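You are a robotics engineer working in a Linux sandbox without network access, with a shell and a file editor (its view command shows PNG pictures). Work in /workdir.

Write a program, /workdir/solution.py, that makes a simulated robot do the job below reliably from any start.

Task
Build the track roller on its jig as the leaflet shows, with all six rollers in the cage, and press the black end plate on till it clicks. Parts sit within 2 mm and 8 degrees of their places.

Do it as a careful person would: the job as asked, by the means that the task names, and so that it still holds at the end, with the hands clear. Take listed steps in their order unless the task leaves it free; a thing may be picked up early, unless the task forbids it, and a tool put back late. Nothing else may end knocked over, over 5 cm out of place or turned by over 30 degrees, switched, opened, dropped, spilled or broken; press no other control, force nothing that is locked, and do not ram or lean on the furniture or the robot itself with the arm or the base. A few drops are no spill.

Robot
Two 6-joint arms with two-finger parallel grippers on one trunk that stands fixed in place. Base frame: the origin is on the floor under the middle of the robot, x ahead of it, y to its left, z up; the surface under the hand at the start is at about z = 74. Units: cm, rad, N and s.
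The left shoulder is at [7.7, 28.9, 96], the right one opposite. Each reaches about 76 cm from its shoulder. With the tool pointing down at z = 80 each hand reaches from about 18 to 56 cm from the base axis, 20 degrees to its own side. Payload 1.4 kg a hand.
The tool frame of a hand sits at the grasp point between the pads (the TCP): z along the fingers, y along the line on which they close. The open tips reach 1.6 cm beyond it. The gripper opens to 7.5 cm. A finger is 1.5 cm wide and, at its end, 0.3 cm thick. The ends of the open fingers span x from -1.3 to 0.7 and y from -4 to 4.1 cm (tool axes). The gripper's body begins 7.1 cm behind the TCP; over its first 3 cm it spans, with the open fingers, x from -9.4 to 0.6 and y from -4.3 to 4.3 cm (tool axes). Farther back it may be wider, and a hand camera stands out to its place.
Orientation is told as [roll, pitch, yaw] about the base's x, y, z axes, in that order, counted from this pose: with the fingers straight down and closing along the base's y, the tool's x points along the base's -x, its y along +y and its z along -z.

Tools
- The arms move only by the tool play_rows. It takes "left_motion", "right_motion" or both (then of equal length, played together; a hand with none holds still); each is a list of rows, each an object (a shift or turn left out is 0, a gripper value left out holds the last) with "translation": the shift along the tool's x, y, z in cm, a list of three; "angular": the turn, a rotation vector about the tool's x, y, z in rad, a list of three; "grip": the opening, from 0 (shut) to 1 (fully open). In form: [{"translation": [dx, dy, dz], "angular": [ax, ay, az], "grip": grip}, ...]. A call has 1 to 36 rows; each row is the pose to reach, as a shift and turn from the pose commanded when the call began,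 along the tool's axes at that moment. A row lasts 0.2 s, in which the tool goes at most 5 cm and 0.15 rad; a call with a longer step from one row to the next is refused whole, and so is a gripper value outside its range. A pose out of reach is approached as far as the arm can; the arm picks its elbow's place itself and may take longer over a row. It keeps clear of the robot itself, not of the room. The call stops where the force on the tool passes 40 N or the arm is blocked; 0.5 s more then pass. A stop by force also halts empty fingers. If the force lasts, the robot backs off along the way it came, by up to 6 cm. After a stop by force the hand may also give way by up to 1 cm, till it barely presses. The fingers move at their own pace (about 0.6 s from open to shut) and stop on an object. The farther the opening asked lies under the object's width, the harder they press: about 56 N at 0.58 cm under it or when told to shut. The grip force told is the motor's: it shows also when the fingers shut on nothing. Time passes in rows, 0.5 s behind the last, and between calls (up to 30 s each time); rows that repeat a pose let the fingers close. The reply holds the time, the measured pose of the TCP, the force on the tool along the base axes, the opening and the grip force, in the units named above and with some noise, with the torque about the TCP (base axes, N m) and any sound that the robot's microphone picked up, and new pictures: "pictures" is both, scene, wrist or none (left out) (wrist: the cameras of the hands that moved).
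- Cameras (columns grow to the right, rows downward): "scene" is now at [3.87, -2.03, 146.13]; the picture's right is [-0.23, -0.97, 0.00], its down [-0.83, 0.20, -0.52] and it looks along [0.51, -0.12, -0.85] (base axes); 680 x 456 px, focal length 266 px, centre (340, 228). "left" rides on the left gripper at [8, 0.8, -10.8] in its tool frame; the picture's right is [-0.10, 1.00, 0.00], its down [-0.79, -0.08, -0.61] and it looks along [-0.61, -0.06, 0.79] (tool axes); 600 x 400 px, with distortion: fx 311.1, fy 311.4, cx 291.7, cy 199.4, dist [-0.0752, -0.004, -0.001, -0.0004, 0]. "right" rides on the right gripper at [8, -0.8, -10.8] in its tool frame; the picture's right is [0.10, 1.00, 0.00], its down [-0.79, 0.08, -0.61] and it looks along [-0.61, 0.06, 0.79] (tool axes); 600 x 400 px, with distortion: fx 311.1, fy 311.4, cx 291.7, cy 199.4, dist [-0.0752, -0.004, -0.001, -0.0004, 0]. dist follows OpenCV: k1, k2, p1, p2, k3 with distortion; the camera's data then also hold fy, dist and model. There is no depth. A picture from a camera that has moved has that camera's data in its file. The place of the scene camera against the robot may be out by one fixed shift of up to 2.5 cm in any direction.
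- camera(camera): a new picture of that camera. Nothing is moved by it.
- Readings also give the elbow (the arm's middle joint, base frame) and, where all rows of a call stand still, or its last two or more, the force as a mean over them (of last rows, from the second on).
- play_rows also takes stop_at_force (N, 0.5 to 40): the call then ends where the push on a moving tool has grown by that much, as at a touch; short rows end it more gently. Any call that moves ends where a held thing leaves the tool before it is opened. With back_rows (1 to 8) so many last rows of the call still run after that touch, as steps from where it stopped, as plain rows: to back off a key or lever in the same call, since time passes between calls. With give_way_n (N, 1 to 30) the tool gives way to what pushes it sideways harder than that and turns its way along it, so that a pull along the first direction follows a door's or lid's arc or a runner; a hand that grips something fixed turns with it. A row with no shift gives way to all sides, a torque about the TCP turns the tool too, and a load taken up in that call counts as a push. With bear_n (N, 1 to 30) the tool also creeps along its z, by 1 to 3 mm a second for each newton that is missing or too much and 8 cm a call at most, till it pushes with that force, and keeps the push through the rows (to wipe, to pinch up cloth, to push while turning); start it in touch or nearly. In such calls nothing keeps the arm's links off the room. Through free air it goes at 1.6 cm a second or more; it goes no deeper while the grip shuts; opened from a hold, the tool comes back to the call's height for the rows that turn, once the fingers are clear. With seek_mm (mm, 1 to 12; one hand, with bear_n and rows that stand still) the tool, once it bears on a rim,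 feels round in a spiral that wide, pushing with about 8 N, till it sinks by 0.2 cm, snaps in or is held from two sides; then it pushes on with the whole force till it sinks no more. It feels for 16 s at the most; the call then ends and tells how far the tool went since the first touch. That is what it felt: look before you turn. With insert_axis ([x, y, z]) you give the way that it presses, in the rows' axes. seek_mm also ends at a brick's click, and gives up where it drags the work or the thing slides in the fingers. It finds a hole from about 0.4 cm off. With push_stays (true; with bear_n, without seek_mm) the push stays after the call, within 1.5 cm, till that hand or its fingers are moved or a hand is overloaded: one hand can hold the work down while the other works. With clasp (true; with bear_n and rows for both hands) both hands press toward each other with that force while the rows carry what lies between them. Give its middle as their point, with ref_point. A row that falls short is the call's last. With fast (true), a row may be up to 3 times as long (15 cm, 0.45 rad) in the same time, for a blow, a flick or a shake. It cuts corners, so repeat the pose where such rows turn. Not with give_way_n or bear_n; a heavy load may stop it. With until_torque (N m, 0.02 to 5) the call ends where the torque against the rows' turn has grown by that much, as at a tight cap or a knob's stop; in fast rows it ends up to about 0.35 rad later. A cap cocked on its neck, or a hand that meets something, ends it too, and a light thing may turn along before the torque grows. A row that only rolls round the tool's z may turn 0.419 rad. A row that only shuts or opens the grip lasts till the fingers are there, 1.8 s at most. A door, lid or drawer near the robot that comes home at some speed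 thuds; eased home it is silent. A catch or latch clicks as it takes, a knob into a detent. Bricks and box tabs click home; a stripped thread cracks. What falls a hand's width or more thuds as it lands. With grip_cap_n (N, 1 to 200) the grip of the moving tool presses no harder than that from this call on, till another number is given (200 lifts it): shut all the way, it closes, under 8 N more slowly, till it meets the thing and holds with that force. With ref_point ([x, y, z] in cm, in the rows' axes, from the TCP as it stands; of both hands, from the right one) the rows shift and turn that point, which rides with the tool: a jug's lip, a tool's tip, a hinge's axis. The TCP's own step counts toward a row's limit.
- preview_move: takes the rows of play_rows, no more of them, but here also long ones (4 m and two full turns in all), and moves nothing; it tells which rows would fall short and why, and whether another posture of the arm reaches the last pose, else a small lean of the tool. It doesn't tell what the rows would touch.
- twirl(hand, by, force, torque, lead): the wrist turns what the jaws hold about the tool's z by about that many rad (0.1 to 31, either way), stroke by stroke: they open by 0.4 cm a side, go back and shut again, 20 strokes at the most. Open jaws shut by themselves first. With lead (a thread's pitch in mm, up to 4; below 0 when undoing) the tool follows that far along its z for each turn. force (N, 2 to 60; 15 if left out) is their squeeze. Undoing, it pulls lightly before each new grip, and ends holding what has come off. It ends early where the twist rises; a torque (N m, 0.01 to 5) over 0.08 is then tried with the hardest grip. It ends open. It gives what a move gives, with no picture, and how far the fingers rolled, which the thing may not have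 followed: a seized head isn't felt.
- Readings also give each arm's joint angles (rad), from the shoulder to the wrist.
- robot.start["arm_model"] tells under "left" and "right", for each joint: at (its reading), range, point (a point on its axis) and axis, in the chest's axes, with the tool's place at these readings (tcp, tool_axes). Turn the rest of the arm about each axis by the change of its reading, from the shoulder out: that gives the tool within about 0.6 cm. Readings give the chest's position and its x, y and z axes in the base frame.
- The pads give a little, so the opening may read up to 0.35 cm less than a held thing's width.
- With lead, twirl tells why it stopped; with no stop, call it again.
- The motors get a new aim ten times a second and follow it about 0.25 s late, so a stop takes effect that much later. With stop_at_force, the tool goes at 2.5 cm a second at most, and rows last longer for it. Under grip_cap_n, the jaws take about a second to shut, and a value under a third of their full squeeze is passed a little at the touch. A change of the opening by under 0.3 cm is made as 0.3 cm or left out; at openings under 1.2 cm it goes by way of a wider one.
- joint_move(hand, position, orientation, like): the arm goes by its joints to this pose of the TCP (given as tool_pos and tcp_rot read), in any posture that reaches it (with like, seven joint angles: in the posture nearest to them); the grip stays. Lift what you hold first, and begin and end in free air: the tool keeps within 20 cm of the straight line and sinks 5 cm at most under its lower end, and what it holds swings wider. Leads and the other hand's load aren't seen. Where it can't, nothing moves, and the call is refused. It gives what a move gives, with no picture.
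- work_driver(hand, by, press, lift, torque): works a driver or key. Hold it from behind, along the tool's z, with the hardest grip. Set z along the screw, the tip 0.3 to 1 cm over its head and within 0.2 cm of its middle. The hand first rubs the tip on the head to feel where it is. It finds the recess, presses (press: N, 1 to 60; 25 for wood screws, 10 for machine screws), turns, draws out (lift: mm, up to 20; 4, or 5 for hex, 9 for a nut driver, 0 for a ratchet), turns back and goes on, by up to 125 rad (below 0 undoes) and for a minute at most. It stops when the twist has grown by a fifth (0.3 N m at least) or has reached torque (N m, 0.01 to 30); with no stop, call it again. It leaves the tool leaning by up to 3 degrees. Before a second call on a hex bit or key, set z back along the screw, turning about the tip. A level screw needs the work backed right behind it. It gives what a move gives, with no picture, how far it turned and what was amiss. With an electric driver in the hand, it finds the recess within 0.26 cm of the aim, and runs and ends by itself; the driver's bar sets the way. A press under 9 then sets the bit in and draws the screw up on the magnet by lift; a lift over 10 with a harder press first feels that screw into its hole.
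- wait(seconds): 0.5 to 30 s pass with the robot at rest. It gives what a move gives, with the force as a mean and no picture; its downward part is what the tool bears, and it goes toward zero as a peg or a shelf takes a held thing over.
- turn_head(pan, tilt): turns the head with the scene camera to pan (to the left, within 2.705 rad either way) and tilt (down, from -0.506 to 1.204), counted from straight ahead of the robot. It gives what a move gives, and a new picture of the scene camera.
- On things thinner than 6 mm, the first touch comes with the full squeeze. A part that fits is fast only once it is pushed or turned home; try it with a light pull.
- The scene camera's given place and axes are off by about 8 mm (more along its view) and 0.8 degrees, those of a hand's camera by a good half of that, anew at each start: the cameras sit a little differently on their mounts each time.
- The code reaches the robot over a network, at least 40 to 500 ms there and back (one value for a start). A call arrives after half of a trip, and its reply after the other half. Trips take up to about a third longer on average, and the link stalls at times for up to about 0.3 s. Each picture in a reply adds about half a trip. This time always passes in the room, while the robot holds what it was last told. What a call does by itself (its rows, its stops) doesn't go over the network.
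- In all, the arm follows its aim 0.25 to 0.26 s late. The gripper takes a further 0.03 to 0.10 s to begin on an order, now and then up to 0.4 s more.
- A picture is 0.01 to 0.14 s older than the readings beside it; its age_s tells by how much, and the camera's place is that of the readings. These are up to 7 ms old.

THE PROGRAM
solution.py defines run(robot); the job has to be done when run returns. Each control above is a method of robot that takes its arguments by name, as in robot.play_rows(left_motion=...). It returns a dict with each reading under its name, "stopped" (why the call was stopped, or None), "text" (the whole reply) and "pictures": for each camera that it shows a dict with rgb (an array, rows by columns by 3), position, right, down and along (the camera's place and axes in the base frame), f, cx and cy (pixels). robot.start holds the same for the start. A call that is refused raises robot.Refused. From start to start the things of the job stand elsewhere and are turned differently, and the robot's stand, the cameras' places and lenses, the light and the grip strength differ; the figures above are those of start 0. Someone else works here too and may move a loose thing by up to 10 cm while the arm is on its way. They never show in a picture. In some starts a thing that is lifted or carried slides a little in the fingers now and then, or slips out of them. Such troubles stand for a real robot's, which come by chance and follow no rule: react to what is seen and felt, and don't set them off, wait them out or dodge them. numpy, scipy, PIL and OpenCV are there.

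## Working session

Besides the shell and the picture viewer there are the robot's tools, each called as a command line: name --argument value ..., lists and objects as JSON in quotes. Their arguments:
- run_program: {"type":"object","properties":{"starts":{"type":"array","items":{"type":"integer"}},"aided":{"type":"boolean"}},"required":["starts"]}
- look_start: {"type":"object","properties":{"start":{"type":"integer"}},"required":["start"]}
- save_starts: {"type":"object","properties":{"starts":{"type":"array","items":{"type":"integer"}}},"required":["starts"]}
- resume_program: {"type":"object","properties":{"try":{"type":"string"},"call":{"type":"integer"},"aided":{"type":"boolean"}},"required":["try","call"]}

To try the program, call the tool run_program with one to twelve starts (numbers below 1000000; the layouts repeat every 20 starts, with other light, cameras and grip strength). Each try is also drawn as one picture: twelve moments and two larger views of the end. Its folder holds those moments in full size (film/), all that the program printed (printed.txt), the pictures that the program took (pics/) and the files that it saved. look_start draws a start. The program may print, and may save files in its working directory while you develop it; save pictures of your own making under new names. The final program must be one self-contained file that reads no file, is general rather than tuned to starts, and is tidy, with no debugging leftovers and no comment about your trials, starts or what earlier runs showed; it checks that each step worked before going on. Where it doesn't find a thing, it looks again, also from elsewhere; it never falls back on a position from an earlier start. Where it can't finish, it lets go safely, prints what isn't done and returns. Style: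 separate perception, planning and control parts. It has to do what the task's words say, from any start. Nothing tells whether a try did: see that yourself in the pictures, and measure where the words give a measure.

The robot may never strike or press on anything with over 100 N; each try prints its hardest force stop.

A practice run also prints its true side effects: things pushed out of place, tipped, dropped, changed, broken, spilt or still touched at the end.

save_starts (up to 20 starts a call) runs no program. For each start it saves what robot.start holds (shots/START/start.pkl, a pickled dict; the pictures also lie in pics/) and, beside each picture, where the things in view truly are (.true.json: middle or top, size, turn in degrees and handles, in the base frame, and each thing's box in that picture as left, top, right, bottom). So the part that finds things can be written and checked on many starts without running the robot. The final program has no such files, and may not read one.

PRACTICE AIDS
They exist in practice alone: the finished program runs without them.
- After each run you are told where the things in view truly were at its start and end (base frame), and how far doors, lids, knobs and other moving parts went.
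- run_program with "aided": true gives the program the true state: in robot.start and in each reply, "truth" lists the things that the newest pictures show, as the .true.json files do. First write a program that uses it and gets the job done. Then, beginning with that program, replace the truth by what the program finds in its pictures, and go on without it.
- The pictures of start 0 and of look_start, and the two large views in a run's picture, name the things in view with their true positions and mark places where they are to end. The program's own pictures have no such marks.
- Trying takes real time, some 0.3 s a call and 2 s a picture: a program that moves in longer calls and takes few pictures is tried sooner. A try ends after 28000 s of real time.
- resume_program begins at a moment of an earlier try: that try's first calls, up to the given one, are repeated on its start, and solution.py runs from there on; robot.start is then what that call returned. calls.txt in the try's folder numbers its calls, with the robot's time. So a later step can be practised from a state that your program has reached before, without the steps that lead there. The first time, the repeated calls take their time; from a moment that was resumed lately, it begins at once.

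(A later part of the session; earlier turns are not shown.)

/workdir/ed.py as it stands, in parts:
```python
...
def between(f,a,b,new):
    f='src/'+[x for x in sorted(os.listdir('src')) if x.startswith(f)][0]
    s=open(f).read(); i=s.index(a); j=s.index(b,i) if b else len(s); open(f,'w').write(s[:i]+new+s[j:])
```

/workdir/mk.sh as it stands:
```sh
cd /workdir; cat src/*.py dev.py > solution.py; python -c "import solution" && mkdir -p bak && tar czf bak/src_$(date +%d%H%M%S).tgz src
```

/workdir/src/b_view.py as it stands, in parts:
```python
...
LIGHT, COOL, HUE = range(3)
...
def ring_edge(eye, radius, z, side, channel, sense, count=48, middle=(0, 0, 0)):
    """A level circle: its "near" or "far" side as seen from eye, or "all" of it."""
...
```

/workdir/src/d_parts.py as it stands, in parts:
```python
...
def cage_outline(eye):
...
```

```bash
cd /workdir; sed -n 400,731p src/h_job.py
```

```text
            raise Stuck(f"there is no room for the {kind.name}")
        self.mover.approach(shift(1.0 * Z) @ tool)
        hand.stroke(shift(-0.1 * Z) @ tool, 0.2)
        self.bench.lost = hand.carried
        dbg('  unload', np.degrees(lean_of(hand.carried.pose)), hand.carried.middle) #dbg
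        hand.view() #dbg
        hand.open(rescue_opening(kind))
        hand.rise(2 * kind.radius + 1.0)

    def align(self, goal, loose):
        """Brings the held part just above the work, by sight. Gives the tool's pose with
        the part at the goal."""
        hand, bench, kind = self.hand, self.bench, self.hand.load.kind
        above = (TABLE + kind.entry + 0.55 - goal[2, 3]) * Z
        margin = 0.9 if kind is ROLLER else 0.3
        self.mover.approach(shift(above + margin * Z) @ goal @ invert(hand.load.pose))
        turned, seen = 0.0, False
        for attempt in range(6):
            view = hand.view() if attempt or not loose else self.mover.look()
            seen |= self.note_load(view, loose and not seen)
            if attempt > 1 and not seen:
                raise Mishap(f"the {kind.name} sits awry in the fingers")
            jig = sight_jig(view, bench, bodies([hand.carried]))
            frame = jig.pose if jig else bench.jig
            if kind is ROLLER:
                turned = sight_cage(view, frame, bench, bodies([hand.carried])) or turned
                tyre = sight_tyre(view, frame, bodies([hand.carried, bench.built[0]]))
                frame = shift((0.4 if jig else 1.0) * tyre) @ frame
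            wanted = frame @ turn(2, turned) @ invert(bench.jig) @ goal
            tool = wanted @ invert(hand.load.pose)
            off = place_of(invert(wanted) @ hand.carried.pose)
            dbg('  off', 10 * off) #dbg
            if attempt and seen and np.hypot(*off[:2]) < 0.04 + 0.015 * attempt:
                break
            hand.settle(shift(frame[:3, :3] @ above) @ tool)
        return tool

    def lower(self, tool):
        """Lowers the held part into the work, a little at a time. Tells whether it went in."""
        hand, kind = self.hand, self.hand.load.kind
        depth = kind.entry - kind.seat - kind.fall
        for height in np.r_[np.arange(depth - 0.7, 0.3, -1.1), 0]:
            hand.stroke(shift(height * Z) @ tool)
            short = place_of(hand.tool) - place_of(tool) - height * Z
            dbg('  in', height, 10 * short, hand.arm.reply[hand.side + '_contact_force']) #dbg
            allowed = 0.5 if height else 0.28 if kind is ROLLER else 0.65
            if short[2] > allowed or np.hypot(*short[:2]) > 0.45:
                return False
        return True

    def feel_height(self):
        """Tells by sight how far a roller that was held up is above the rim. If it rests on
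        the rim, that shows how far along the line of sight it sits in the fingers."""
        hand = self.hand
        view = hand.view()
        self.note_load(view, False)
        jig = sight_jig(view, self.bench, bodies([hand.carried]))
        if jig is None:
            return 0.0
        pose = hand.carried.pose
        foot = place_of(invert(jig.pose) @ pose)
        gap = foot[2] - (ROLLER.entry - 0.04)
        dbg('  felt', 10 * gap, foot) #dbg
        if -0.2 < gap < 0.6:
            sight = carry(pose, ROLLER.height * Z) - view.eye
            hand.load.pose = invert(hand.tool) @ shift(-gap * sight / sight[2]) @ pose
        return gap if np.hypot(*foot[:2]) < TYRE.radius else 0.0

    def let_go(self):
        """Opens the fingers. Tells whether the part is down: a roller that hasn't dropped into
        its pocket is caught again."""
        hand, part = self.hand, self.hand.carried
        self.bench.lost = part
        hand.open(release_opening(part.kind))
        if part.kind is ROLLER:
            hand.rise(0.35)
            hand.move_fingers(0)
            dbg('  caught', hand.arm.width, 10 * (place_of(hand.tool)[2] - TABLE)) #dbg
            if hand.arm.width > ROLLER.grip_width - 0.4:
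                hand.load = Thing(ROLLER, invert(hand.tool) @ part.pose)
        return hand.load is None

    def insert(self, move):
        """Fits the held part on the jig and lets go of it."""
        hand, kind, loose = self.hand, self.hand.load.kind, True
        for offset in ((0, 0), (0, 0), (0.1, 0), (-0.1, 0), (0, 0.12), (0, -0.12)):
            goal = upright(place_of(move.goal), move.put[0]) @ shift([*offset, 0])
            loose = (self.lower(self.align(goal, loose))
                     or kind is ROLLER and self.feel_height() < -0.4)
            if loose and self.let_go():
                hand.rise(3.0)
                return
            hand.rise(TABLE + kind.entry + 1.5 - (hand.aim @ hand.load.pose)[2, 3])
        raise Mishap(f"the {kind.name} doesn't go in")

    def turn_work(self, angle):
        """Turns the race by its neck, and with it all that stands on its flange."""
        side, tool = self.mover.planner.over_work(TYRE.seat + TYRE.height + 0.25, WORK_OPENING,
                                                  self.mover.side, angle)
        if side is None:
            return
        hand = self.mover.poise(side, tool, 1.3, WORK_OPENING)
        hand.move_fingers(0)
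        dbg('TURN', np.degrees(angle), hand.arm.width, 10 * (place_of(hand.tool) - place_of(tool))) #dbg
        hand.follow(list(hand.angles(tool @ turn(2, np.linspace(0, -angle, 12)))), 0.0)
        dbg('  turned', 10 * (place_of(hand.tool) - place_of(tool)), hand.arm.reply[hand.side + '_contact_force']) #dbg
        hand.open(WORK_OPENING)
        self.bench.turn_cage(angle)
        hand.rise(2.5)

    def centre_tyre(self, roller):
        """Gently pinches the tyre toward the middle, so that it pushes in a roller that is out."""
        line = unit((roller.foot - self.bench.axis) * (X + Y))
        side, tool = self.mover.planner.over_work(TYRE.seat + TYRE.waist, TYRE.opening,
                                                  self.mover.side, line=line)
        if side is None:
            return
        hand = self.mover.poise(side, shift(-0.1 * line) @ tool, 1.8, TYRE.opening)
        hand.move_fingers(0, grip_cap_n=5)
        dbg('CENTRE', hand.arm.width, np.degrees(np.arcsin(tool[:3, 0] @ line)), 10 * (place_of(hand.tool) - place_of(tool)) @ line) #dbg
        hand.move_fingers(TYRE.opening, grip_cap_n=200)
        hand.rise(3.0)

    def press(self, force):
        """Presses the end plate down with the fingertips."""
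        side, tool = self.mover.planner.over_work(END_PLATE.seat + END_PLATE.height, WORK_OPENING,
                                                  self.mover.side)
        if side is None:
            raise Stuck("the end plate can't be reached from above")
        hand = self.mover.poise(side, tool, 1.3, WORK_OPENING)
        dbg('  touch', 10 * (place_of(hand.tool) - place_of(tool)), hand.arm.reply[hand.side + '_contact_force']) #dbg
        hand.arm.press(force, 2.0)

    def free_hand(self):
        """After a mishap: lifts the hand clear, and puts down what it still holds."""
        hand = self.hand
        if hand is None:
            return
        if hand.load and not hand.holds:
            self.bench.lost, hand.load = hand.carried, None
        hand.rise(2.5)
        if hand.load:
            self.unload()


# ======================================================================================
# The job
# ======================================================================================


class Job:
    """The leaflet's steps, each checked, and tried again if it went wrong."""

    def __init__(self, robot):
        hands = {side: Hand(robot, side) for side in ("right", "left")}
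        for hand in hands.values():
            hand.follow(hand.arm.rows_between(hand.arm.goal, hand.rest, 2.5))
        head = Head(robot)
        self.bench = head.first_look()
        self.mover = Mover(hands, self.bench)
        self.planner = self.mover.planner
        self.scout, self.handler = Scout(head, self.mover), Handler(self.mover)
        self.clicks_before = self.corrections = 0

    def persist(self, step, *arguments):
        """Repeats a step until it tells that it is done."""
        trouble = None
        for _ in range(12):
            try:
                if trouble:
                    self.handler.free_hand()
                trouble = None
                if step(*arguments):
                    return
            except Mishap as mishap:
                trouble = mishap
                if self.mover.hand:
                    self.planner.failures[self.mover.side].append(self.mover.hand.errand)
                dbg('MISHAP', mishap) #dbg
        raise Stuck(trouble or "a step keeps on failing")

    def calibrate(self):
        views = [view for side in self.mover.hands for view in self.scout.calibrate(side)[::2]]
        self.bench.survey_jig(views)
        return True

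    def put_aside(self, thing, hemmed_in=()):
        """Moves a part to where it is easier to take, and stands it up if it has fallen. If
        no usual grip will do, other remedies take turns."""
        bench, handler = self.bench, self.handler
        failures, move = bench.failures_at(thing.foot), Move(np.inf)
        if thing.askew:
            bench.lost = thing
        elif failures < 4:
            if thing.kind is FALLEN_ROLLER:
                move = self.planner.righting(thing)
            if move.cost > Planner.TOO_COSTLY:
                move = self.planner.relay(thing, self.mover.side)
        if move.side:
            handler.take(thing, move)
            handler.set_down(move)
            return
        bench.failures.append(thing.foot)
        remedies = [partial(self.make_room, hemmed_in=hemmed_in), handler.rescue, handler.shove]
        first = failures // 2 + thing.as_part.askew
        if not any(remedies[(first + k) % 3](thing) for k in range(3)):
            raise Mishap(f"the {thing.kind.name} is out of reach")

    def make_room(self, thing, hemmed_in):
        """Puts aside the nearest neighbour of a part, but none of those that are hemmed in
        themselves. Tells whether there is one."""
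        hemmed_in += (thing,)
        gaps = {other: apart(other.foot, thing.foot) - thing.kind.radius - other.kind.radius
                for other in self.bench.obstacles() if other not in hemmed_in}
        if min(gaps.values(), default=np.inf) > 5:
            return False
        found = self.scout.examine(min(gaps, key=gaps.get))
        if found:
            self.put_aside(found, hemmed_in)
        return True

    def clear_jig(self):
        """Moves away a roller that is in the way of the work. Done when there is none."""
        found = self.scout.trace()
        if found and found.askew:
            self.put_aside(found)
            return False
        for thing in self.bench.loose:
            near = apart(thing.foot, self.bench.axis) < 7.5
            if near and thing.part is ROLLER and self.bench.credit(thing) > 0.45:
                found = self.scout.examine(thing)
                if found:
                    self.put_aside(found)
                return False
        return True

    def mount(self, kind):
        """Brings a part a step nearer to its seat. Done when it is seen to sit there."""
        bench, thing = self.bench, None
        if bench.lost and apart(bench.lost.middle, bench.axis) < 6:
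            thing = self.scout.inspect(kind)
            if thing and is_seated(thing, bench.seats(kind)):
                bench.build_in(thing)
                return True
            if thing:
                bench.confirm(thing)
        thing = thing or self.scout.find(kind)
        move = self.planner.mounting(thing, self.mover.side)
        if move.cost > Planner.TOO_COSTLY:
            self.put_aside(thing)
        else:
            self.handler.take(thing, move)
            self.handler.insert(move)
        return False

    def fill_cage(self):
        """Done when a last look shows a roller in every pocket, and none of them far off."""
        while self.bench.missing(ROLLER):
            self.persist(self.mount, ROLLER)
        self.scout.recount()
        return not self.bench.missing(ROLLER) and self.true_up()

    def true_up(self):
        """Turns the work or centres the tyre, if the rollers' play has taken one off its place.
        Tells whether there is nothing more to do."""
        bench, angles = self.bench, np.radians(np.arange(-30, 30, 0.5))
        misses = bench.roller_misses()
        turned = abs(cage_turn(bench.cage.pose, bench.seats(CAGE)[0])) > 0.08
        dbg('MISSES', 10 * misses, 57.3 * cage_turn(bench.cage.pose, bench.seats(CAGE)[0])) #dbg
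        if self.corrections == 4 or (misses.max() < ROLLER_TOLERANCE and not turned):
            return True
        self.corrections += 1
        least, angle = min((bench.roller_misses(angle).max(), angle) for angle in angles)
        if turned or least < misses.max() - 0.03:
            self.handler.turn_work(angle)
        else:
            self.handler.centre_tyre(bench.rollers[misses.argmax()])
        return False

    def press_home(self):
        """Done when the end plate has clicked and is seen in its seat."""
        for _ in range(3):
            self.handler.press(PRESS_FORCE)
            if self.clicks() > self.clicks_before:
                plate = self.scout.inspect(END_PLATE)
                if plate and is_seated(plate, self.bench.seats(END_PLATE)):
                    return True
                raise Stuck("the end plate isn't in its seat")
        raise Stuck("the end plate doesn't click")

    def clicks(self):
        return sum(hand.arm.clicks for hand in self.mover.hands.values())

    def build(self):
        self.persist(self.calibrate)
        self.persist(self.clear_jig)
        for kind in (RACE, CAGE, TYRE):
            self.persist(self.mount, kind)
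        self.persist(self.fill_cage)
        self.clicks_before = self.clicks()
        self.persist(self.mount, END_PLATE)
        self.persist(self.press_home)

    def withdraw(self):
        """Puts down what is held and takes the hands away from the work."""
        self.handler.free_hand()
        self.mover.park()
        return True

    def undone(self):
        missing = [f"{self.bench.missing(kind)} x {kind.name}"
                   for kind in PARTS if self.bench.missing(kind)]
        if missing:
            return "not fitted: " + ", ".join(missing)
        return "the end plate is not pressed home"


def run(robot):
    try:
        job = Job(robot)
    except (Stuck, Mishap) as trouble:
        print(f"Nothing is done: {trouble}.")
        return
    try:
        job.build()
        print("The track roller is built.")
    except Stuck as trouble:
        print(f"Not done: {trouble}; {job.undone()}.")
    try:
        job.persist(job.withdraw)
    except Stuck as trouble:
        print(f"The hands are not clear: {trouble}.")
```

```bash
cd /workdir; grep -n "def ring_edge" -A14 src/b_view.py; cat ed.py; cat ev.py; cat wrapfmt.py | head -30; cat dev.py
```

```text
171:def ring_edge(eye, radius, z, side, channel, sense, count=48, middle=(0, 0, 0)):
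172-    """A level circle: its "near" or "far" side as seen from eye, or "all" of it."""
173-    out = spoke((np.arange(count) + 0.5) * 2 * np.pi / count)
174-    points = middle + radius * out + z * Z
175-    near = ((eye - points) * out).sum(1) > 0
176-    rows = edge_rows(points, np.cross(Z, out), out, channel, sense)
177-    return rows[{"near": near, "far": ~near, "all": near | True}[side]]
178-
179-
180-def wall_edges(eye, radius, low, high, channel, sense, count=6):
181-    """The two sides of an upright cylinder as seen from eye."""
182-    half = np.arccos(min(radius / max(np.hypot(*eye[:2]), 1e-6), 1))
183-    outs = spoke(np.arctan2(eye[1], eye[0]) + np.array([-half, half]))
184-    return np.vstack([line_edge(radius * out + low * Z, radius * out + high * Z, out,
185-                                channel, sense, count) for out in outs])
import os; os.chdir('/workdir')
def sub(f,a,b,cnt=1):
    f='src/'+[x for x in sorted(os.listdir('src')) if x.startswith(f)][0]
    s=open(f).read(); assert a in s,(f,a); open(f,'w').write(s.replace(a,b,cnt))
def between(f,a,b,new):
    f='src/'+[x for x in sorted(os.listdir('src')) if x.startswith(f)][0]
    s=open(f).read(); i=s.index(a); j=s.index(b,i) if b else len(s); open(f,'w').write(s[:i]+new+s[j:])
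# usage: ev.py runprefix : condensed events
import sys,glob,re
for r in sorted(glob.glob(f'/workdir/runs/{sys.argv[1]}*')):
    print('==',r.split('/')[-1],open(r+'/printed.txt').read().strip()[-200:])
    for l in open(r+'/dbg.txt'):
        if re.search(sys.argv[2] if len(sys.argv)>2 else 'MISHAP|STOP|felt|Trace|Error|down',l): print('  ',l.rstrip()[:int(sys.argv[3]) if len(sys.argv)>3 else 150])
import ast,glob,io,tokenize
LIM=100
def candidates(src,ln):
    toks=list(tokenize.generate_tokens(io.StringIO(src).readline)); stack=[]; out=[]; first=None; stmt=[]
    for i,t in enumerate(toks):
        if t.start[0]==ln and t.type not in (tokenize.NL,tokenize.NEWLINE,tokenize.INDENT,tokenize.DEDENT) and toks[i-1].end[0]==ln and toks[i-1].type not in (tokenize.INDENT,tokenize.DEDENT):
            p=toks[i-1]; pr=None
            binary=p.type in (tokenize.NAME,tokenize.NUMBER,tokenize.STRING) or p.string in ')]'
            if t.string in ('for',): pr=0
            elif t.string in ('if','else'): pr=0.5
            elif p.string==',' and t.string not in ')]': pr=1
            elif t.string in ('or','and'): pr=1.5
            elif t.string in ('&','|'): pr=2
            elif t.string in ('+','-') and binary and p.string not in ('in','return','and','or','if','else'): pr=2.5
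            elif t.string in ('*','@','/') and binary: pr=3.2
            if pr is not None: out.append((len(stack),pr,t.start[1],stack[-1] if stack else None))
        if t.type==tokenize.OP and t.string in '([{': stack.append(t.end[1] if toks[i+1].type!=tokenize.NL else len(t.line)-len(t.line.lstrip())+4)
        elif t.type==tokenize.OP and t.string in ')]}': stack.pop()
    return out
import re
for f in sorted(glob.glob('src/*.py')):
    src=open(f).read(); ref=ast.dump(ast.parse(src)); skip=set()
    while True:
        lines=src.split('\n'); long=[i for i,l in enumerate(lines) if len(l)>LIM and not l.endswith('#dbg') and l not in skip]
        if not long: break
        i=long[0]; l=lines[i]; best=None
        for depth,pr,col,ind in candidates(src,i+1):
            if ind is None:
                m=re.match(r'(\s*(?:return |if |[\w\.\[\]>, ]+? [-+]?= ))',l)
                if not m or m.end()>=col: continue

import pickle, time, traceback
np.set_printoptions(precision=2,suppress=True,linewidth=170)
class Log:
    def __init__(s,robot):
        s.r=robot; s.start=robot.start; s.Refused=robot.Refused; s.n=0; s.log=[(0,'start',{},s.strip(robot.start))]; s.lines=[]
    def strip(s,d):
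        d=dict(d); d['pictures']={c:{k:(cv2.imencode('.png',v,[cv2.IMWRITE_PNG_COMPRESSION,1])[1] if k=='rgb' else v) for k,v in p.items()} for c,p in (d.get('pictures') or {}).items()}; d['tag']=None; return d
    def __getattr__(s,n):
        def f(*a,**kw):
            s.n+=1; d=getattr(s.r,n)(*a,**kw); s.log.append((s.n,n,kw,s.strip(d)))
            if d.get('stopped'): dbg('STOPPED',d['stopped'])
            return d
        return f
def fmt(a):
    if isinstance(a,(float,np.floating)): return '%.2f'%a
    if isinstance(a,(list,tuple)): return '['+' '.join(fmt(x) for x in a)+']'
    if isinstance(a,np.ndarray): return '['+' '.join('%.1f'%x for x in a.ravel())+']'
    return str(a)
def dbg(*a,**kw):
    d=LOG.log[-1][3]
    if 'fits' in kw: d.setdefault('fits',[]).extend(kw.pop('fits'))
    d.update(kw)
    if a: LOG.lines.append('%d '%LOG.n+' '.join(fmt(x) for x in a))
job_run=run
def run(robot):
    global LOG
    LOG=Log(robot)
    try: job_run(LOG)
    except Exception: dbg(traceback.format_exc()); print(traceback.format_exc()[-600:])
    finally:
        pickle.dump(LOG.log,open('log.pkl','wb')); open('dbg.txt','w').write('\n'.join(LOG.lines)+'\n')
```

```bash
cd /workdir; python - <<'E'
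from ed import *
between('d_','def cage_outline(eye):','    for waist, tip in zip(','''def cage_outline(eye):
    """The floor's rims show in hue, or in brightness where light glares on it; and the prongs."""
    edges = []
    for radius, z, side, sense, count in ((1.1, 0.3, "near", -1, 36), (1.1, 0, "far", -1, 36),
                                          (2.24, 0, "near", 1, 48), (2.24, 0.28, "far", 1, 48)):
        edges += [ring_edge(eye, radius, z, side, COOL, sense, count),
                  ring_edge(eye, radius, z, side, LIGHT, 0, count * 2 // 3)]
''')
E
python wrapfmt.py; sh mk.sh; grep -h 'work cage' runs/05[01]*/dbg.txt runs/04[5-9]*/dbg.txt 2>/dev/null | awk '$4==0.00 {print $5}' | sort -n | head -20 | tr '\n' ' '; echo; grep -h 'work cage' runs/050*/dbg.txt | head -30
```

```text
e2_c 
    spread = [0.8, 0.8, 0.01 if kind is ROLLER
              else 0.3, 0.003, 0.003, 0.1 if kind is CAGE else 1e-4]
0.57 0.58 0.60 0.60 0.61 0.63 0.63 0.64 0.64 0.64 0.64 0.65 0.66 0.66 0.68 0.68 0.68 0.69 0.70 0.70 
143 work cage 0.00 0.64 0.90 [0.7 -0.6 1.0 0.1 0.1 0.2]
143 work cage 1.92 0.62 0.96 [-0.2 -0.4 15.4 2.1 3.2 -0.1]
143 work cage 3.20 0.36 1.00 [1.2 -0.9 29.5 0.1 -2.1 1.5]
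180 work cage 0.00 0.60 0.89 [0.7 -0.5 0.4 -0.1 0.2 -0.3]
180 work cage 1.92 0.36 0.95 [-0.6 0.6 18.2 -1.2 -0.3 -0.9]
180 work cage 3.20 0.40 1.00 [-1.0 -0.2 29.5 0.4 1.4 0.2]
134 work cage 0.00 0.70 0.91 [-0.3 0.5 2.1 0.5 0.0 0.3]
134 work cage 1.92 0.60 1.00 [0.4 0.8 13.8 2.3 -2.2 1.0]
134 work cage 3.20 0.48 1.00 [-0.6 -1.6 31.8 -2.2 -0.1 -0.1]
208 work cage 0.00 0.69 0.90 [0.3 -0.1 2.2 0.1 0.2 -0.2]
208 work cage 1.92 0.48 0.93 [1.7 0.3 14.7 0.6 -1.9 0.0]
208 work cage 3.20 0.57 1.00 [1.5 -0.7 30.8 0.5 -2.0 0.3]
162 work cage 0.00 0.76 0.90 [0.5 1.1 1.7 -0.2 0.8 0.3]
162 work cage 1.92 0.56 0.96 [0.0 0.8 15.0 0.8 2.6 0.5]
162 work cage 3.20 0.45 1.00 [2.1 -0.1 31.1 -1.2 -2.1 0.3]
153 work cage 0.00 0.63 0.91 [0.3 -0.8 2.5 -0.4 0.1 0.6]
153 work cage 1.92 0.59 1.00 [0.8 -0.2 15.5 1.0 -3.2 -0.2]
153 work cage 3.20 0.56 1.00 [-1.4 -1.0 30.8 0.3 1.6 0.7]
138 work cage 0.00 0.58 0.90 [0.5 -0.6 1.0 0.4 -0.1 -0.2]
138 work cage 1.92 0.62 0.94 [0.0 -0.3 14.9 2.6 3.5 0.2]
138 work cage 3.20 0.46 1.00 [1.1 -2.3 29.7 -1.3 -1.3 0.9]
162 work cage 0.00 0.61 0.90 [0.5 0.5 2.4 -0.1 0.4 -0.7]
162 work cage 1.92 0.65 0.95 [1.1 0.4 14.1 -0.7 -1.4 -1.0]
162 work cage 3.20 0.47 1.00 [-1.1 0.4 30.6 -0.1 2.0 -1.2]
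127 work cage 0.00 0.73 0.91 [-0.5 0.5 2.2 0.6 0.1 0.3]
127 work cage 1.92 0.58 0.99 [-0.0 0.6 14.8 3.6 -0.9 0.1]
127 work cage 3.20 0.49 1.00 [-0.9 -1.8 31.0 -0.9 0.1 -1.0]
147 work cage 0.00 0.68 0.90 [0.5 -0.3 2.9 -2.3 0.1 1.3]
147 work cage 1.92 0.67 0.94 [0.1 -0.1 13.9 0.4 2.8 0.4]
147 work cage 3.20 0.52 1.00 [1.9 -1.0 30.5 0.1 -1.0 -1.4]
```

run_program --starts '[2215,2219,2235,2239,2318,2303,2306,2312,2313,2314]' --aided true

```text
start 2215: the program ran to its end; ended at 1468 s after 489 calls; force stops 0; side effects: none; picture: runs/053_start2215/film.png
truly, at the start (base frame, cm): flanged inner race middle [31.8, 4.1, 75.8], turned -149.0 degrees; brass cage middle [30.9, 35.7, 74.9], turned 47.0 degrees; steel tyre middle [46.5, 24.4, 75.2], turned 59.0 degrees; bearing roller middle [56.3, -3.5, 75.0], turned -5.0 degrees; bearing roller middle [32.6, -11.4, 75.0], turned -136.0 degrees; bearing roller middle [38.0, 1.7, 75.0], turned 34.0 degrees; bearing roller middle [51.6, 17.5, 75.0], turned 53.0 degrees; bearing roller middle [34.4, 11.1, 75.0], turned 114.0 degrees; bearing roller middle [55.2, 2.8, 75.0], turned -111.0 degrees; black end plate middle [54.4, 10.6, 74.4], turned -43.0 degrees; roller block middle [42.3, -5.0, 74.6], turned -90.0 degrees; green steel type middle [44.9, -20.3, 77.0], turned -90.0 degrees; blue hose plug middle [42.9, 41.4, 74.7], turned -180.0 degrees; green hose plug middle [33.9, 43.9, 74.7], turned -180.0 degrees; red steel type middle [44.9, -24.7, 77.0], turned 0.0 degrees; purple steel type middle [49.7, -20.3, 77.0], turned -90.0 degrees
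truly, at the end (base frame, cm): flanged inner race middle [43.8, 8.5, 77.8], turned -126.0 degrees; steel tyre middle [43.9, 8.5, 77.7], turned 42.0 degrees; black end plate middle [43.8, 8.5, 79.3], turned -53.0 degrees; green hose plug middle [33.9, 43.9, 74.7], turned -180.0 degrees; red hose plug middle [38.4, 56.9, 74.7], turned -180.0 degrees; blue hose plug middle [42.9, 41.4, 74.7], turned -180.0 degrees; blue steel type middle [44.9, -51.3, 77.0], turned 0.0 degrees; orange steel type middle [44.9, -55.7, 77.0], turned -90.0 degrees; yellow hose plug middle [47.4, 54.9, 74.7], turned -180.0 degrees; type block middle [47.3, -53.5, 75.1], turned -90.0 degrees; yellow steel type middle [49.7, -51.3, 77.0], turned -90.0 degrees; red steel type middle [44.9, -24.7, 77.0], turned 0.0 degrees
The track roller is built.

start 2219: the program ran to its end; ended at 1293 s after 486 calls; force stops 0; side effects: none; picture: runs/053_start2219/film.png
truly, at the start (base frame, cm): flanged inner race middle [45.8, 3.8, 75.8], turned 175.0 degrees; brass cage middle [38.8, 26.2, 74.9], turned 38.0 degrees; steel tyre middle [47.0, 15.5, 75.2], turned -109.0 degrees; bearing roller middle [34.8, -24.8, 75.0], turned -79.0 degrees; bearing roller middle [30.4, -22.8, 75.0], turned 147.0 degrees; bearing roller middle [36.6, 1.2, 75.8], turned 172.0 degrees; bearing roller middle [42.1, 9.2, 75.0], turned -37.0 degrees; bearing roller middle [27.7, 3.6, 75.0], turned 37.0 degrees; bearing roller middle [23.7, -0.7, 75.0], turned -164.0 degrees; black end plate middle [44.2, -8.7, 74.4], turned -18.0 degrees; roller block middle [32.3, -15.0, 74.6], turned -90.0 degrees; red hose plug middle [28.4, 46.9, 74.7], turned -180.0 degrees; yellow hose plug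 middle [37.4, 44.9, 74.7], turned -180.0 degrees; green steel type middle [34.9, -30.3, 77.0], turned -90.0 degrees; green hose plug middle [23.9, 33.9, 74.7], turned -180.0 degrees; purple steel type middle [39.7, -30.3, 77.0], turned -90.0 degrees
truly, at the end (base frame, cm): flanged inner race middle [33.8, -1.5, 77.8], turned 165.0 degrees; brass cage middle [33.8, -1.6, 77.4], turned 91.0 degrees; steel tyre middle [33.8, -1.6, 77.7], turned -109.0 degrees; bearing roller middle [33.8, -3.3, 77.8], turned -9.0 degrees; bearing roller middle [32.4, -2.4, 77.8], turned -84.0 degrees; bearing roller middle [32.3, -0.8, 77.8], turned -89.0 degrees; black end plate middle [33.8, -1.5, 79.3], turned 1.0 degrees; red hose plug middle [28.4, 46.9, 74.7], turned -180.0 degrees; red steel type middle [34.9, -34.7, 77.0], turned 0.0 degrees; blue steel type middle [34.9, -61.3, 77.0], turned 0.0 degrees; green hose plug middle [23.9, 33.9, 74.7], turned -180.0 degrees; green steel type middle [34.9, -30.3, 77.0], turned -90.0 degrees; white steel type middle [39.7, -34.7, 77.0], turned -180.0 degrees; yellow hose plug middle [37.4, 44.9, 74.7], turned -180.0 degrees; orange steel type middle [34.9, -65.7, 77.0], turned -90.0 degrees; yellow steel type middle [39.7, -61.3, 77.0], turned -90.0 degrees
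The track roller is built.

start 2235: the program ran to its end; ended at 1278 s after 476 calls; force stops 0; side effects: none; picture: runs/053_start2235/film.png
truly, at the start (base frame, cm): flanged inner race middle [31.8, 4.1, 75.8], turned -149.0 degrees; brass cage middle [30.9, 35.7, 74.9], turned 47.0 degrees; steel tyre middle [46.5, 24.4, 75.2], turned 59.0 degrees; bearing roller middle [56.3, -3.5, 75.0], turned -5.0 degrees; bearing roller middle [32.6, -11.4, 75.0], turned -136.0 degrees; bearing roller middle [38.0, 1.7, 75.0], turned 33.0 degrees; bearing roller middle [51.6, 17.5, 75.0], turned 53.0 degrees; bearing roller middle [34.4, 11.1, 75.0], turned 114.0 degrees; bearing roller middle [55.2, 2.8, 75.0], turned -111.0 degrees; black end plate middle [54.4, 10.5, 74.4], turned -43.0 degrees; blue steel type middle [44.9, -51.3, 77.0], turned 0.0 degrees; orange steel type middle [44.9, -55.7, 77.0], turned -90.0 degrees; yellow steel type middle [49.7, -51.3, 77.0], turned -90.0 degrees; type block middle [47.3, -53.5, 75.1], turned -90.0 degrees; red steel type middle [44.9, -24.7, 77.0], turned 0.0 degrees; brass wedge middle [55.8, -43.0, 77.2], turned -90.0 degrees
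truly, at the end (base frame, cm): flanged inner race middle [43.8, 8.5, 77.8], turned -128.0 degrees; steel tyre middle [43.7, 8.5, 77.7], turned 39.0 degrees; black end plate middle [43.8, 8.5, 79.3], turned -53.0 degrees; green hose plug middle [33.9, 43.9, 74.7], turned -180.0 degrees; red hose plug middle [38.4, 56.9, 74.7], turned -180.0 degrees; blue hose plug middle [42.9, 41.4, 74.7], turned -180.0 degrees; blue steel type middle [44.9, -51.3, 77.0], turned 0.0 degrees; orange steel type middle [44.9, -55.7, 77.0], turned -90.0 degrees; yellow hose plug middle [47.4, 54.9, 74.7], turned -180.0 degrees; type block middle [47.3, -53.5, 75.1], turned -90.0 degrees; yellow steel type middle [49.7, -51.3, 77.0], turned -90.0 degrees; red steel type middle [44.9, -24.7, 77.0], turned 0.0 degrees
The track roller is built.

start 2239: the program ran to its end; ended at 1169 s after 437 calls; force stops 0; side effects: none; picture: runs/053_start2239/film.png
truly, at the start (base frame, cm): flanged inner race middle [45.8, 3.8, 75.8], turned 175.0 degrees; brass cage middle [38.8, 26.2, 74.9], turned 38.0 degrees; steel tyre middle [47.0, 15.5, 75.2], turned -109.0 degrees; bearing roller middle [34.8, -24.8, 75.0], turned -79.0 degrees; bearing roller middle [30.4, -22.8, 75.0], turned 147.0 degrees; bearing roller middle [36.6, 1.2, 75.8], turned 172.0 degrees; bearing roller middle [42.1, 9.2, 75.0], turned -37.0 degrees; bearing roller middle [27.7, 3.6, 75.0], turned 37.0 degrees; bearing roller middle [23.7, -0.7, 75.0], turned -164.0 degrees; black end plate middle [44.2, -8.7, 74.4], turned -18.0 degrees; roller block middle [32.3, -15.0, 74.6], turned -90.0 degrees; green steel type middle [34.9, -30.3, 77.0], turned -90.0 degrees; purple steel type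 middle [39.7, -30.3, 77.0], turned -90.0 degrees; red steel type middle [34.9, -34.7, 77.0], turned 0.0 degrees; type block middle [37.3, -32.5, 75.1], turned -90.0 degrees; blue hose plug middle [32.9, 31.4, 74.7], turned -180.0 degrees
truly, at the end (base frame, cm): flanged inner race middle [33.8, -1.5, 77.8], turned 154.0 degrees; brass cage middle [33.8, -1.5, 77.4], turned 90.0 degrees; steel tyre middle [33.9, -1.4, 77.7], turned -109.0 degrees; bearing roller middle [35.2, -0.6, 77.8], turned 31.0 degrees; bearing roller middle [33.8, -3.1, 77.8], turned -6.0 degrees; bearing roller middle [32.4, -2.3, 77.8], turned -82.0 degrees; bearing roller middle [32.3, -0.7, 77.8], turned 37.0 degrees; black end plate middle [33.8, -1.5, 79.3], turned 1.0 degrees; red hose plug middle [28.4, 46.9, 74.7], turned -180.0 degrees; red steel type middle [34.9, -34.7, 77.0], turned 0.0 degrees; green hose plug middle [23.9, 33.9, 74.7], turned -180.0 degrees; blue steel type middle [34.9, -61.3, 77.0], turned 0.0 degrees; green steel type middle [34.9, -30.3, 77.0], turned -90.0 degrees; yellow hose plug middle [37.4, 44.9, 74.7], turned -180.0 degrees; white steel type middle [39.7, -34.7, 77.0], turned -180.0 degrees; orange steel type middle [34.9, -65.7, 77.0], turned -90.0 degrees
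The track roller is built.

start 2318: the program ran to its end; ended at 1459 s after 540 calls; force stops 0; side effects: none; picture: runs/053_start2318/film.png
truly, at the start (base frame, cm): flanged inner race middle [29.3, 15.2, 75.8], turned -143.0 degrees; brass cage middle [47.6, -13.2, 74.9], turned -177.0 degrees; steel tyre middle [53.3, 7.4, 75.2], turned -68.0 degrees; bearing roller middle [31.9, 1.7, 75.0], turned 25.0 degrees; bearing roller middle [24.3, -16.5, 75.0], turned 168.0 degrees; bearing roller middle [31.4, -13.1, 75.0], turned 141.0 degrees; bearing roller middle [48.6, -3.0, 75.0], turned -90.0 degrees; bearing roller middle [31.2, -28.0, 75.0], turned 69.0 degrees; bearing roller middle [30.7, -6.4, 75.0], turned 14.0 degrees; black end plate middle [53.3, -21.4, 74.4], turned 168.0 degrees; roller block middle [37.3, -20.0, 74.6], turned -90.0 degrees; green steel type middle [39.9, -35.3, 77.0], turned -90.0 degrees; blue hose plug middle [37.9, 26.4, 74.7], turned -180.0 degrees; purple steel type middle [44.7, -35.3, 77.0], turned -90.0 degrees; green hose plug middle [28.9, 28.9, 74.7], turned -180.0 degrees; red steel type middle [39.9, -39.7, 77.0], turned 0.0 degrees
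truly, at the end (base frame, cm): flanged inner race middle [38.8, -6.5, 77.8], turned 116.0 degrees; brass cage middle [38.8, -6.5, 77.4], turned -150.0 degrees; steel tyre middle [38.9, -6.5, 77.7], turned -100.0 degrees; bearing roller middle [38.9, -4.8, 77.8], turned -26.0 degrees; bearing roller middle [37.4, -5.7, 77.8], turned -122.0 degrees; bearing roller middle [40.2, -5.7, 77.8], turned 50.0 degrees; bearing roller middle [40.4, -7.4, 77.8], turned -40.0 degrees; bearing roller middle [37.4, -7.4, 77.8], turned -4.0 degrees; black end plate middle [38.8, -6.5, 79.3], turned 97.0 degrees; red hose plug middle [33.4, 41.9, 74.7], turned -180.0 degrees; green hose plug middle [28.9, 28.9, 74.7], turned -180.0 degrees; red steel type middle [39.9, -39.7, 77.0], turned 0.0 degrees; green steel type middle [39.9, -35.3, 77.0], turned -90.0 degrees; yellow hose plug middle [42.4, 39.9, 74.7], turned -180.0 degrees; white steel type middle [44.7, -39.7, 77.0], turned -180.0 degrees; blue steel type middle [39.9, -66.3, 77.0], turned 0.0 degrees
The track roller is built.

start 2303: the program ran to its end; ended at 1499 s after 559 calls; force stops 0; side effects: none; picture: runs/053_start2303/film.png
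truly, at the start (base frame, cm): flanged inner race middle [33.6, 6.6, 75.8], turned -96.0 degrees; brass cage middle [18.5, 1.7, 74.9], turned 23.0 degrees; steel tyre middle [38.4, 19.1, 75.2], turned 153.0 degrees; bearing roller middle [44.1, 11.5, 75.0], turned -61.0 degrees; bearing roller middle [28.4, -12.7, 74.6], turned 80.0 degrees; bearing roller middle [26.7, 1.7, 75.0], turned 40.0 degrees; bearing roller middle [29.2, 18.7, 75.0], turned -102.0 degrees; bearing roller middle [25.8, -16.9, 75.0], turned -141.0 degrees; bearing roller middle [37.5, 12.4, 75.0], turned -9.0 degrees; black end plate middle [23.1, 10.8, 74.4], turned 65.0 degrees; blue hose plug middle [32.9, 31.4, 74.7], turned -180.0 degrees; roller block middle [36.7, -12.9, 74.6], turned -79.0 degrees; green hose plug middle [23.9, 33.9, 74.7], turned -180.0 degrees; yellow hose plug middle [37.4, 44.9, 74.7], turned -180.0 degrees; green steel type middle [34.9, -30.3, 77.0], turned -90.0 degrees; purple steel type middle [39.7, -30.3, 77.0], turned -90.0 degrees
truly, at the end (base frame, cm): flanged inner race middle [33.8, -1.5, 77.8], turned -67.0 degrees; steel tyre middle [33.7, -1.4, 77.7], turned 153.0 degrees; black end plate middle [33.8, -1.5, 79.3], turned 165.0 degrees; red hose plug middle [28.4, 46.9, 74.7], turned -180.0 degrees; green hose plug middle [23.9, 33.9, 74.7], turned -180.0 degrees; red steel type middle [34.9, -34.7, 77.0], turned 0.0 degrees; blue steel type middle [34.9, -61.3, 77.0], turned 0.0 degrees; yellow hose plug middle [37.4, 44.9, 74.7], turned -180.0 degrees; green steel type middle [34.9, -30.3, 77.0], turned -90.0 degrees; orange steel type middle [34.9, -65.7, 77.0], turned -90.0 degrees; white steel type middle [39.7, -34.7, 77.0], turned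 -180.0 degrees; blue hose plug middle [32.9, 31.4, 74.7], turned -180.0 degrees; yellow steel type middle [39.7, -61.3, 77.0], turned -90.0 degrees; type block middle [37.3, -32.5, 75.1], turned -90.0 degrees; type block middle [37.3, -63.5, 75.1], turned -90.0 degrees; purple steel type middle [39.7, -30.3, 77.0], turned -90.0 degrees
The track roller is built.

start 2306: the program ran to its end; ended at 1197 s after 463 calls; force stops 0; side effects: none; picture: runs/053_start2306/film.png
truly, at the start (base frame, cm): flanged inner race middle [34.2, 4.6, 75.8], turned -137.0 degrees; brass cage middle [19.9, 2.6, 74.9], turned 46.0 degrees; steel tyre middle [41.7, -15.4, 75.2], turned -160.0 degrees; bearing roller middle [40.6, -25.0, 75.0], turned -15.0 degrees; bearing roller middle [23.6, -37.0, 75.0], turned -79.0 degrees; bearing roller middle [41.4, 2.9, 75.0], turned -12.0 degrees; bearing roller middle [48.6, 1.1, 75.0], turned -42.0 degrees; bearing roller middle [21.7, -21.5, 75.0], turned 40.0 degrees; bearing roller middle [41.5, -34.2, 75.0], turned -81.0 degrees; black end plate middle [47.3, -23.7, 74.4], turned 98.0 degrees; green steel type middle [34.9, -40.3, 77.0], turned -90.0 degrees; roller block middle [32.3, -25.0, 74.6], turned -90.0 degrees; purple steel type middle [39.7, -40.3, 77.0], turned -90.0 degrees; red steel type middle [34.9, -44.7, 77.0], turned 0.0 degrees; type block middle [37.3, -42.5, 75.1], turned -90.0 degrees; white steel type middle [39.7, -44.7, 77.0], turned -180.0 degrees
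truly, at the end (base frame, cm): flanged inner race middle [33.8, -11.5, 77.8], turned -157.0 degrees; brass cage middle [33.8, -11.5, 77.4], turned 29.0 degrees; steel tyre middle [33.8, -11.4, 77.7], turned -100.0 degrees; bearing roller middle [33.8, -9.8, 77.8], turned 74.0 degrees; bearing roller middle [33.8, -13.1, 77.8], turned 124.0 degrees; bearing roller middle [35.3, -12.3, 77.8], turned 165.0 degrees; bearing roller middle [32.3, -12.2, 77.8], turned 76.0 degrees; bearing roller middle [32.4, -10.6, 77.8], turned -132.0 degrees; bearing roller middle [35.3, -10.7, 77.8], turned -132.0 degrees; black end plate middle [33.8, -11.5, 79.3], turned 143.0 degrees; red steel type middle [34.9, -44.7, 77.0], turned 0.0 degrees; green steel type middle [34.9, -40.3, 77.0], turned -90.0 degrees; red hose plug middle [28.4, 36.9, 74.7], turned -180.0 degrees; white steel type middle [39.7, -44.7, 77.0], turned -180.0 degrees; type block middle [37.3, -42.5, 75.1], turned -90.0 degrees; purple steel type middle [39.7, -40.3, 77.0], turned -90.0 degrees
The track roller is built.

start 2312: the program ran to its end; ended at 1314 s after 475 calls; force stops 0; side effects: none; picture: runs/053_start2312/film.png
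truly, at the start (base frame, cm): flanged inner race middle [23.1, 27.4, 75.8], turned 24.0 degrees; brass cage middle [33.5, 21.0, 74.9], turned 107.0 degrees; steel tyre middle [33.4, 32.8, 75.2], turned 135.0 degrees; bearing roller middle [23.1, 18.5, 75.0], turned -96.0 degrees; bearing roller middle [38.7, 19.8, 75.0], turned 130.0 degrees; bearing roller middle [42.8, 9.7, 75.0], turned 101.0 degrees; bearing roller middle [41.2, 1.6, 75.0], turned 1.0 degrees; bearing roller middle [35.6, 11.8, 75.8], turned 55.0 degrees; bearing roller middle [46.3, -0.3, 75.0], turned -100.0 degrees; black end plate middle [18.7, -2.0, 74.4], turned -68.0 degrees; blue hose plug middle [32.9, 41.4, 74.7], turned -180.0 degrees; red steel type middle [34.9, -24.7, 77.0], turned 0.0 degrees; blue steel type middle [34.9, -51.3, 77.0], turned 0.0 degrees; white steel type middle [39.7, -24.7, 77.0], turned -180.0 degrees; green hose plug middle [23.9, 43.9, 74.7], turned -180.0 degrees; brass wedge middle [45.8, -43.0, 77.2], turned -90.0 degrees
truly, at the end (base frame, cm): flanged inner race middle [33.8, 8.5, 77.8], turned -96.0 degrees; steel tyre middle [33.8, 8.6, 77.7], turned 145.0 degrees; black end plate middle [33.8, 8.5, 79.3], turned 172.0 degrees; green hose plug middle [23.9, 43.9, 74.7], turned -180.0 degrees; blue steel type middle [34.9, -51.3, 77.0], turned 0.0 degrees; red hose plug middle [28.4, 56.9, 74.7], turned -180.0 degrees; orange steel type middle [34.9, -55.7, 77.0], turned -90.0 degrees; blue hose plug middle [32.9, 41.4, 74.7], turned -180.0 degrees; yellow steel type middle [39.7, -51.3, 77.0], turned -90.0 degrees; type block middle [37.3, -53.5, 75.1], turned -90.0 degrees; yellow hose plug middle [37.4, 54.9, 74.7], turned -180.0 degrees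; brass wedge middle [45.8, -43.0, 77.2], turned -90.0 degrees; red steel type middle [34.9, -24.7, 77.0], turned 0.0 degrees; wedge block middle [45.8, -43.0, 75.2], turned -90.0 degrees; white steel type middle [39.7, -24.7, 77.0], turned -180.0 degrees; green steel type middle [34.9, -20.3, 77.0], turned -90.0 degrees
The track roller is built.

start 2313: the program ran to its end; ended at 1761 s after 647 calls; force stops 0; side effects: none; picture: runs/053_start2313/film.png
truly, at the start (base frame, cm): flanged inner race middle [20.7, -12.2, 75.8], turned 69.0 degrees; brass cage middle [43.7, 21.0, 74.9], turned 18.0 degrees; steel tyre middle [41.3, 30.7, 75.2], turned 60.0 degrees; bearing roller middle [47.4, 12.3, 75.0], turned 94.0 degrees; bearing roller middle [48.9, -12.8, 75.0], turned 150.0 degrees; bearing roller middle [26.2, 4.8, 75.0], turned -75.0 degrees; bearing roller middle [33.8, 21.9, 75.0], turned -161.0 degrees; bearing roller middle [29.2, 16.5, 75.0], turned 178.0 degrees; bearing roller middle [40.1, 8.4, 74.6], turned 89.0 degrees; black end plate middle [45.0, -5.4, 74.4], turned -149.0 degrees; roller block middle [32.3, -5.0, 74.6], turned -90.0 degrees; green steel type middle [34.9, -20.3, 77.0], turned -90.0 degrees; purple steel type middle [39.7, -20.3, 77.0], turned -90.0 degrees; red steel type middle [34.9, -24.7, 77.0], turned 0.0 degrees; type block middle [37.3, -22.5, 75.1], turned -90.0 degrees; blue hose plug middle [32.9, 41.4, 74.7], turned -180.0 degrees
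truly, at the end (base frame, cm): flanged inner race middle [33.8, 8.5, 77.8], turned -161.0 degrees; steel tyre middle [33.8, 8.6, 77.7], turned 43.0 degrees; black end plate middle [33.8, 8.5, 79.3], turned -138.0 degrees; green hose plug middle [23.9, 43.9, 74.7], turned -180.0 degrees; blue steel type middle [34.9, -51.3, 77.0], turned 0.0 degrees; red hose plug middle [28.4, 56.9, 74.7], turned -180.0 degrees; blue hose plug middle [32.9, 41.4, 74.7], turned -180.0 degrees; orange steel type middle [34.9, -55.7, 77.0], turned -90.0 degrees; yellow steel type middle [39.7, -51.3, 77.0], turned -90.0 degrees; type block middle [37.3, -53.5, 75.1], turned -90.0 degrees; yellow hose plug middle [37.4, 54.9, 74.7], turned -180.0 degrees; brass wedge middle [45.8, -43.0, 77.2], turned -90.0 degrees; red steel type middle [34.9, -24.7, 77.0], turned 0.0 degrees; wedge block middle [45.8, -43.0, 75.2], turned -90.0 degrees; white steel type middle [39.7, -24.7, 77.0], turned -180.0 degrees; green steel type middle [34.9, -20.3, 77.0], turned -90.0 degrees
The track roller is built.

start 2314: the program ran to its end; ended at 1690 s after 566 calls; force stops 0; side effects: none; picture: runs/053_start2314/film.png
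truly, at the start (base frame, cm): flanged inner race middle [37.8, 1.2, 75.8], turned 70.0 degrees; brass cage middle [49.0, 23.3, 74.9], turned -5.0 degrees; steel tyre middle [62.4, 4.3, 75.2], turned -165.0 degrees; bearing roller middle [32.3, -5.1, 75.0], turned 101.0 degrees; bearing roller middle [36.7, -12.1, 75.0], turned 63.0 degrees; bearing roller middle [46.2, -19.1, 75.0], turned 104.0 degrees; bearing roller middle [48.9, -3.7, 74.6], turned 179.0 degrees; bearing roller middle [55.8, 6.9, 75.0], turned -15.0 degrees; bearing roller middle [54.0, 15.8, 75.0], turned 26.0 degrees; black end plate middle [63.3, -7.1, 74.4], turned -46.0 degrees; roller block middle [47.3, -10.0, 74.6], turned -90.0 degrees; green steel type middle [49.9, -25.3, 77.0], turned -90.0 degrees; red steel type middle [49.9, -29.7, 77.0], turned 0.0 degrees; purple steel type middle [54.7, -25.3, 77.0], turned -90.0 degrees; green hose plug middle [38.9, 38.9, 74.7], turned -180.0 degrees; type block middle [52.3, -27.5, 75.1], turned -90.0 degrees
truly, at the end (base frame, cm): flanged inner race middle [48.8, 3.5, 77.8], turned 77.0 degrees; steel tyre middle [48.8, 3.6, 77.7], turned -167.0 degrees; black end plate middle [48.8, 3.5, 79.3], turned -26.0 degrees; green hose plug middle [38.9, 38.9, 74.7], turned -180.0 degrees; red hose plug middle [43.4, 51.9, 74.7], turned -180.0 degrees; blue steel type middle [49.9, -56.3, 77.0], turned 0.0 degrees; blue hose plug middle [47.9, 36.4, 74.7], turned -180.0 degrees; orange steel type middle [49.9, -60.7, 77.0], turned -90.0 degrees; yellow hose plug middle [52.4, 49.9, 74.7], turned -180.0 degrees; red steel type middle [49.9, -29.7, 77.0], turned 0.0 degrees; type block middle [52.3, -58.5, 75.1], turned -90.0 degrees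; yellow steel type middle [54.7, -56.3, 77.0], turned -90.0 degrees
The track roller is built.
```

```bash
cd /workdir; python ev.py 053 'MISHAP|STOPPED|RESCUE|SHOVE|work cage 0.00|work tyre 0.00|TURN|CENTRE|MISSES|Trace' 130; python tol.py 053
```

```text
== 053_start2215 The track roller is built.
   133 work cage 0.00 0.70 0.87 [-0.0 0.9 1.7 0.3 0.1 -0.8]
   162 work tyre 0.00 0.70 1.00 [0.7 0.4 3.9 -0.0 0.5 0.0]
   414 MISSES [0.7 1.6 1.8 1.7 1.6 1.9] 4.68
   422 TURN 4.50 1.60 [0.5 0.6 -0.1]
   437 MISSES [0.5 1.3 0.8 0.7 1.2 0.1] -0.13
== 053_start2219 The track roller is built.
   153 work cage 0.00 0.64 0.87 [0.4 -0.5 2.8 -0.6 -0.2 0.2]
   189 work tyre 0.00 0.74 1.00 [-0.3 -0.3 1.6 1.1 0.0 0.0]
   435 MISSES [1.4 0.9 0.7 0.4 1.2 1.6] -0.59
== 053_start2235 The track roller is built.
   135 work cage 0.00 0.64 0.88 [0.7 -0.3 1.3 0.2 0.1 -0.4]
   162 work tyre 0.00 0.69 1.00 [0.5 0.2 3.6 0.1 0.2 -0.0]
   180 MISHAP the fingers missed the roller
   426 MISSES [1.0 1.7 1.5 1.1 0.9 1.0] -0.45
== 053_start2239 The track roller is built.
   156 work cage 0.00 0.55 0.88 [0.3 -0.1 1.9 -0.0 0.0 1.1]
   186 work tyre 0.00 0.71 1.00 [0.0 -0.1 1.7 0.1 0.8 0.0]
   387 MISSES [0.3 0.9 0.6 0.9 0.8 0.3] -0.36
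== 053_start2303 The track roller is built.
   153 work cage 0.00 0.60 0.88 [0.1 0.5 2.5 -0.8 1.0 0.1]
   187 work tyre 0.00 0.77 1.00 [-0.2 0.9 4.2 -1.0 0.1 0.0]
   475 MISSES [0.6 0.8 1.0 2.1 1.1 1.7] 0.31
   484 CENTRE 5.88 2.71 0.85
   500 MISSES [0.7 0.7 0.8 1.7 0.7 1.6] 0.55
== 053_start2306 The track roller is built.
   146 work cage 0.00 0.64 0.87 [0.3 0.3 0.8 -1.0 -0.8 0.4]
   179 work tyre 0.00 0.71 1.00 [-0.4 0.7 3.9 -0.7 -0.5 -0.0]
   292 STOPPED stopped in row 6 (right hand): the held thing left the tool; the commanded pose is now the measured one
   292 MISHAP the roller left the fingers
   409 MISSES [0.2 0.7 0.5 0.3 0.5 0.7] 0.56
== 053_start2312 The track roller is built.
   148 work cage 0.00 0.68 0.88 [0.6 -0.5 2.6 0.1 0.3 1.3]
   179 work tyre 0.00 0.75 1.00 [0.8 0.5 4.7 -0.4 0.2 0.0]
   422 MISSES [1.4 0.4 1.6 0.6 1.5 1.0] -1.06
== 053_start2313 The track roller is built.
   152 work cage 0.00 0.61 0.89 [0.8 -0.3 2.8 -1.5 0.2 0.8]
   188 work tyre 0.00 0.82 1.00 [0.8 -0.2 4.3 0.3 -0.1 -0.0]
   201 STOPPED stopped in row 6 (left hand): the held thing left the tool; the commanded pose is now the measured one
   201 MISHAP the roller left the fingers
   214 SHOVE fallen roller left [-2.8 6.2 0.6] [-6.7 0.0 0.0]
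   234 RESCUE fallen roller right shut 1.06 [-0.8 0.9 0.5]
   473 STOPPED stopped in row 5 (right hand): the held thing left the tool; the commanded pose is now the measured one
   473 MISHAP the roller left the fingers
   590 MISSES [1.0 0.6 0.0 1.2 0.6 0.8] 1.03
== 053_start2314 The track roller is built.
   168 work cage 0.00 0.67 0.87 [0.8 -0.4 2.3 -0.6 -0.7 1.0]
   197 work tyre 0.00 0.60 1.00 [-0.2 -0.6 1.5 1.1 -0.0 0.0]
   455 MISSES [0.4 1.6 0.1 0.7 2.4 1.7] -1.81
   464 TURN -3.50 1.60 [0.4 0.2 -0.7]
   480 MISSES [0.5 1.5 0.5 1.3 1.8 1.3] 0.92
   489 CENTRE 5.88 -42.32 -1.20
   503 MISSES [0.5 1.7 0.7 1.0 0.8 0.8] 0.82
== 053_start2318 The track roller is built.
   132 work cage 0.00 0.63 0.87 [0.2 0.4 2.1 0.5 1.0 0.0]
   141 MISHAP the tyre is no longer there
   268 work tyre 0.00 0.73 1.00 [0.0 -0.1 1.6 0.9 0.5 0.0]
   480 MISSES [0.9 1.1 0.7 0.4 0.9 0.4] 0.33
053_start2215 487 490 cage turn 0.0 cage off 0.00 tyre off 0.10 roller vs jig 0.11 vs cage turn 0.11 vs cage 0.11 tilt 0
053_start2219 484 487 cage turn 1.0 cage off 0.10 tyre off 0.10 roller vs jig 0.14 vs cage turn 0.14 vs cage 0.09 tilt 0
053_start2235 444 477 cage turn 1.0 cage off 0.10 tyre off 0.10 roller vs jig 0.17 vs cage turn 0.19 vs cage 0.11 tilt 0
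053_start2239 406 438 cage turn 0.0 cage off 0.00 tyre off 0.10 roller vs jig 0.08 vs cage turn 0.08 vs cage 0.08 tilt 0
053_start2303 530 560 cage turn -0.0 cage off 0.10 tyre off 0.14 roller vs jig 0.18 vs cage turn 0.18 vs cage 0.17 tilt 0
053_start2306 461 464 cage turn -1.0 cage off 0.00 tyre off 0.10 roller vs jig 0.14 vs cage turn 0.12 vs cage 0.12 tilt 0
053_start2312 426 476 cage turn 1.0 cage off 0.10 tyre off 0.10 roller vs jig 0.14 vs cage turn 0.12 vs cage 0.09 tilt 0
053_start2313 645 648 cage turn -1.0 cage off 0.10 tyre off 0.10 roller vs jig 0.11 vs cage turn 0.11 vs cage 0.11 tilt 0
053_start2314 503 567 cage turn -1.0 cage off 0.10 tyre off 0.14 roller vs jig 0.17 vs cage turn 0.15 vs cage 0.11 tilt 0
053_start2318 509 541 cage turn -0.0 cage off 0.00 tyre off 0.10 roller vs jig 0.12 vs cage turn 0.12 vs cage 0.12 tilt 0
```

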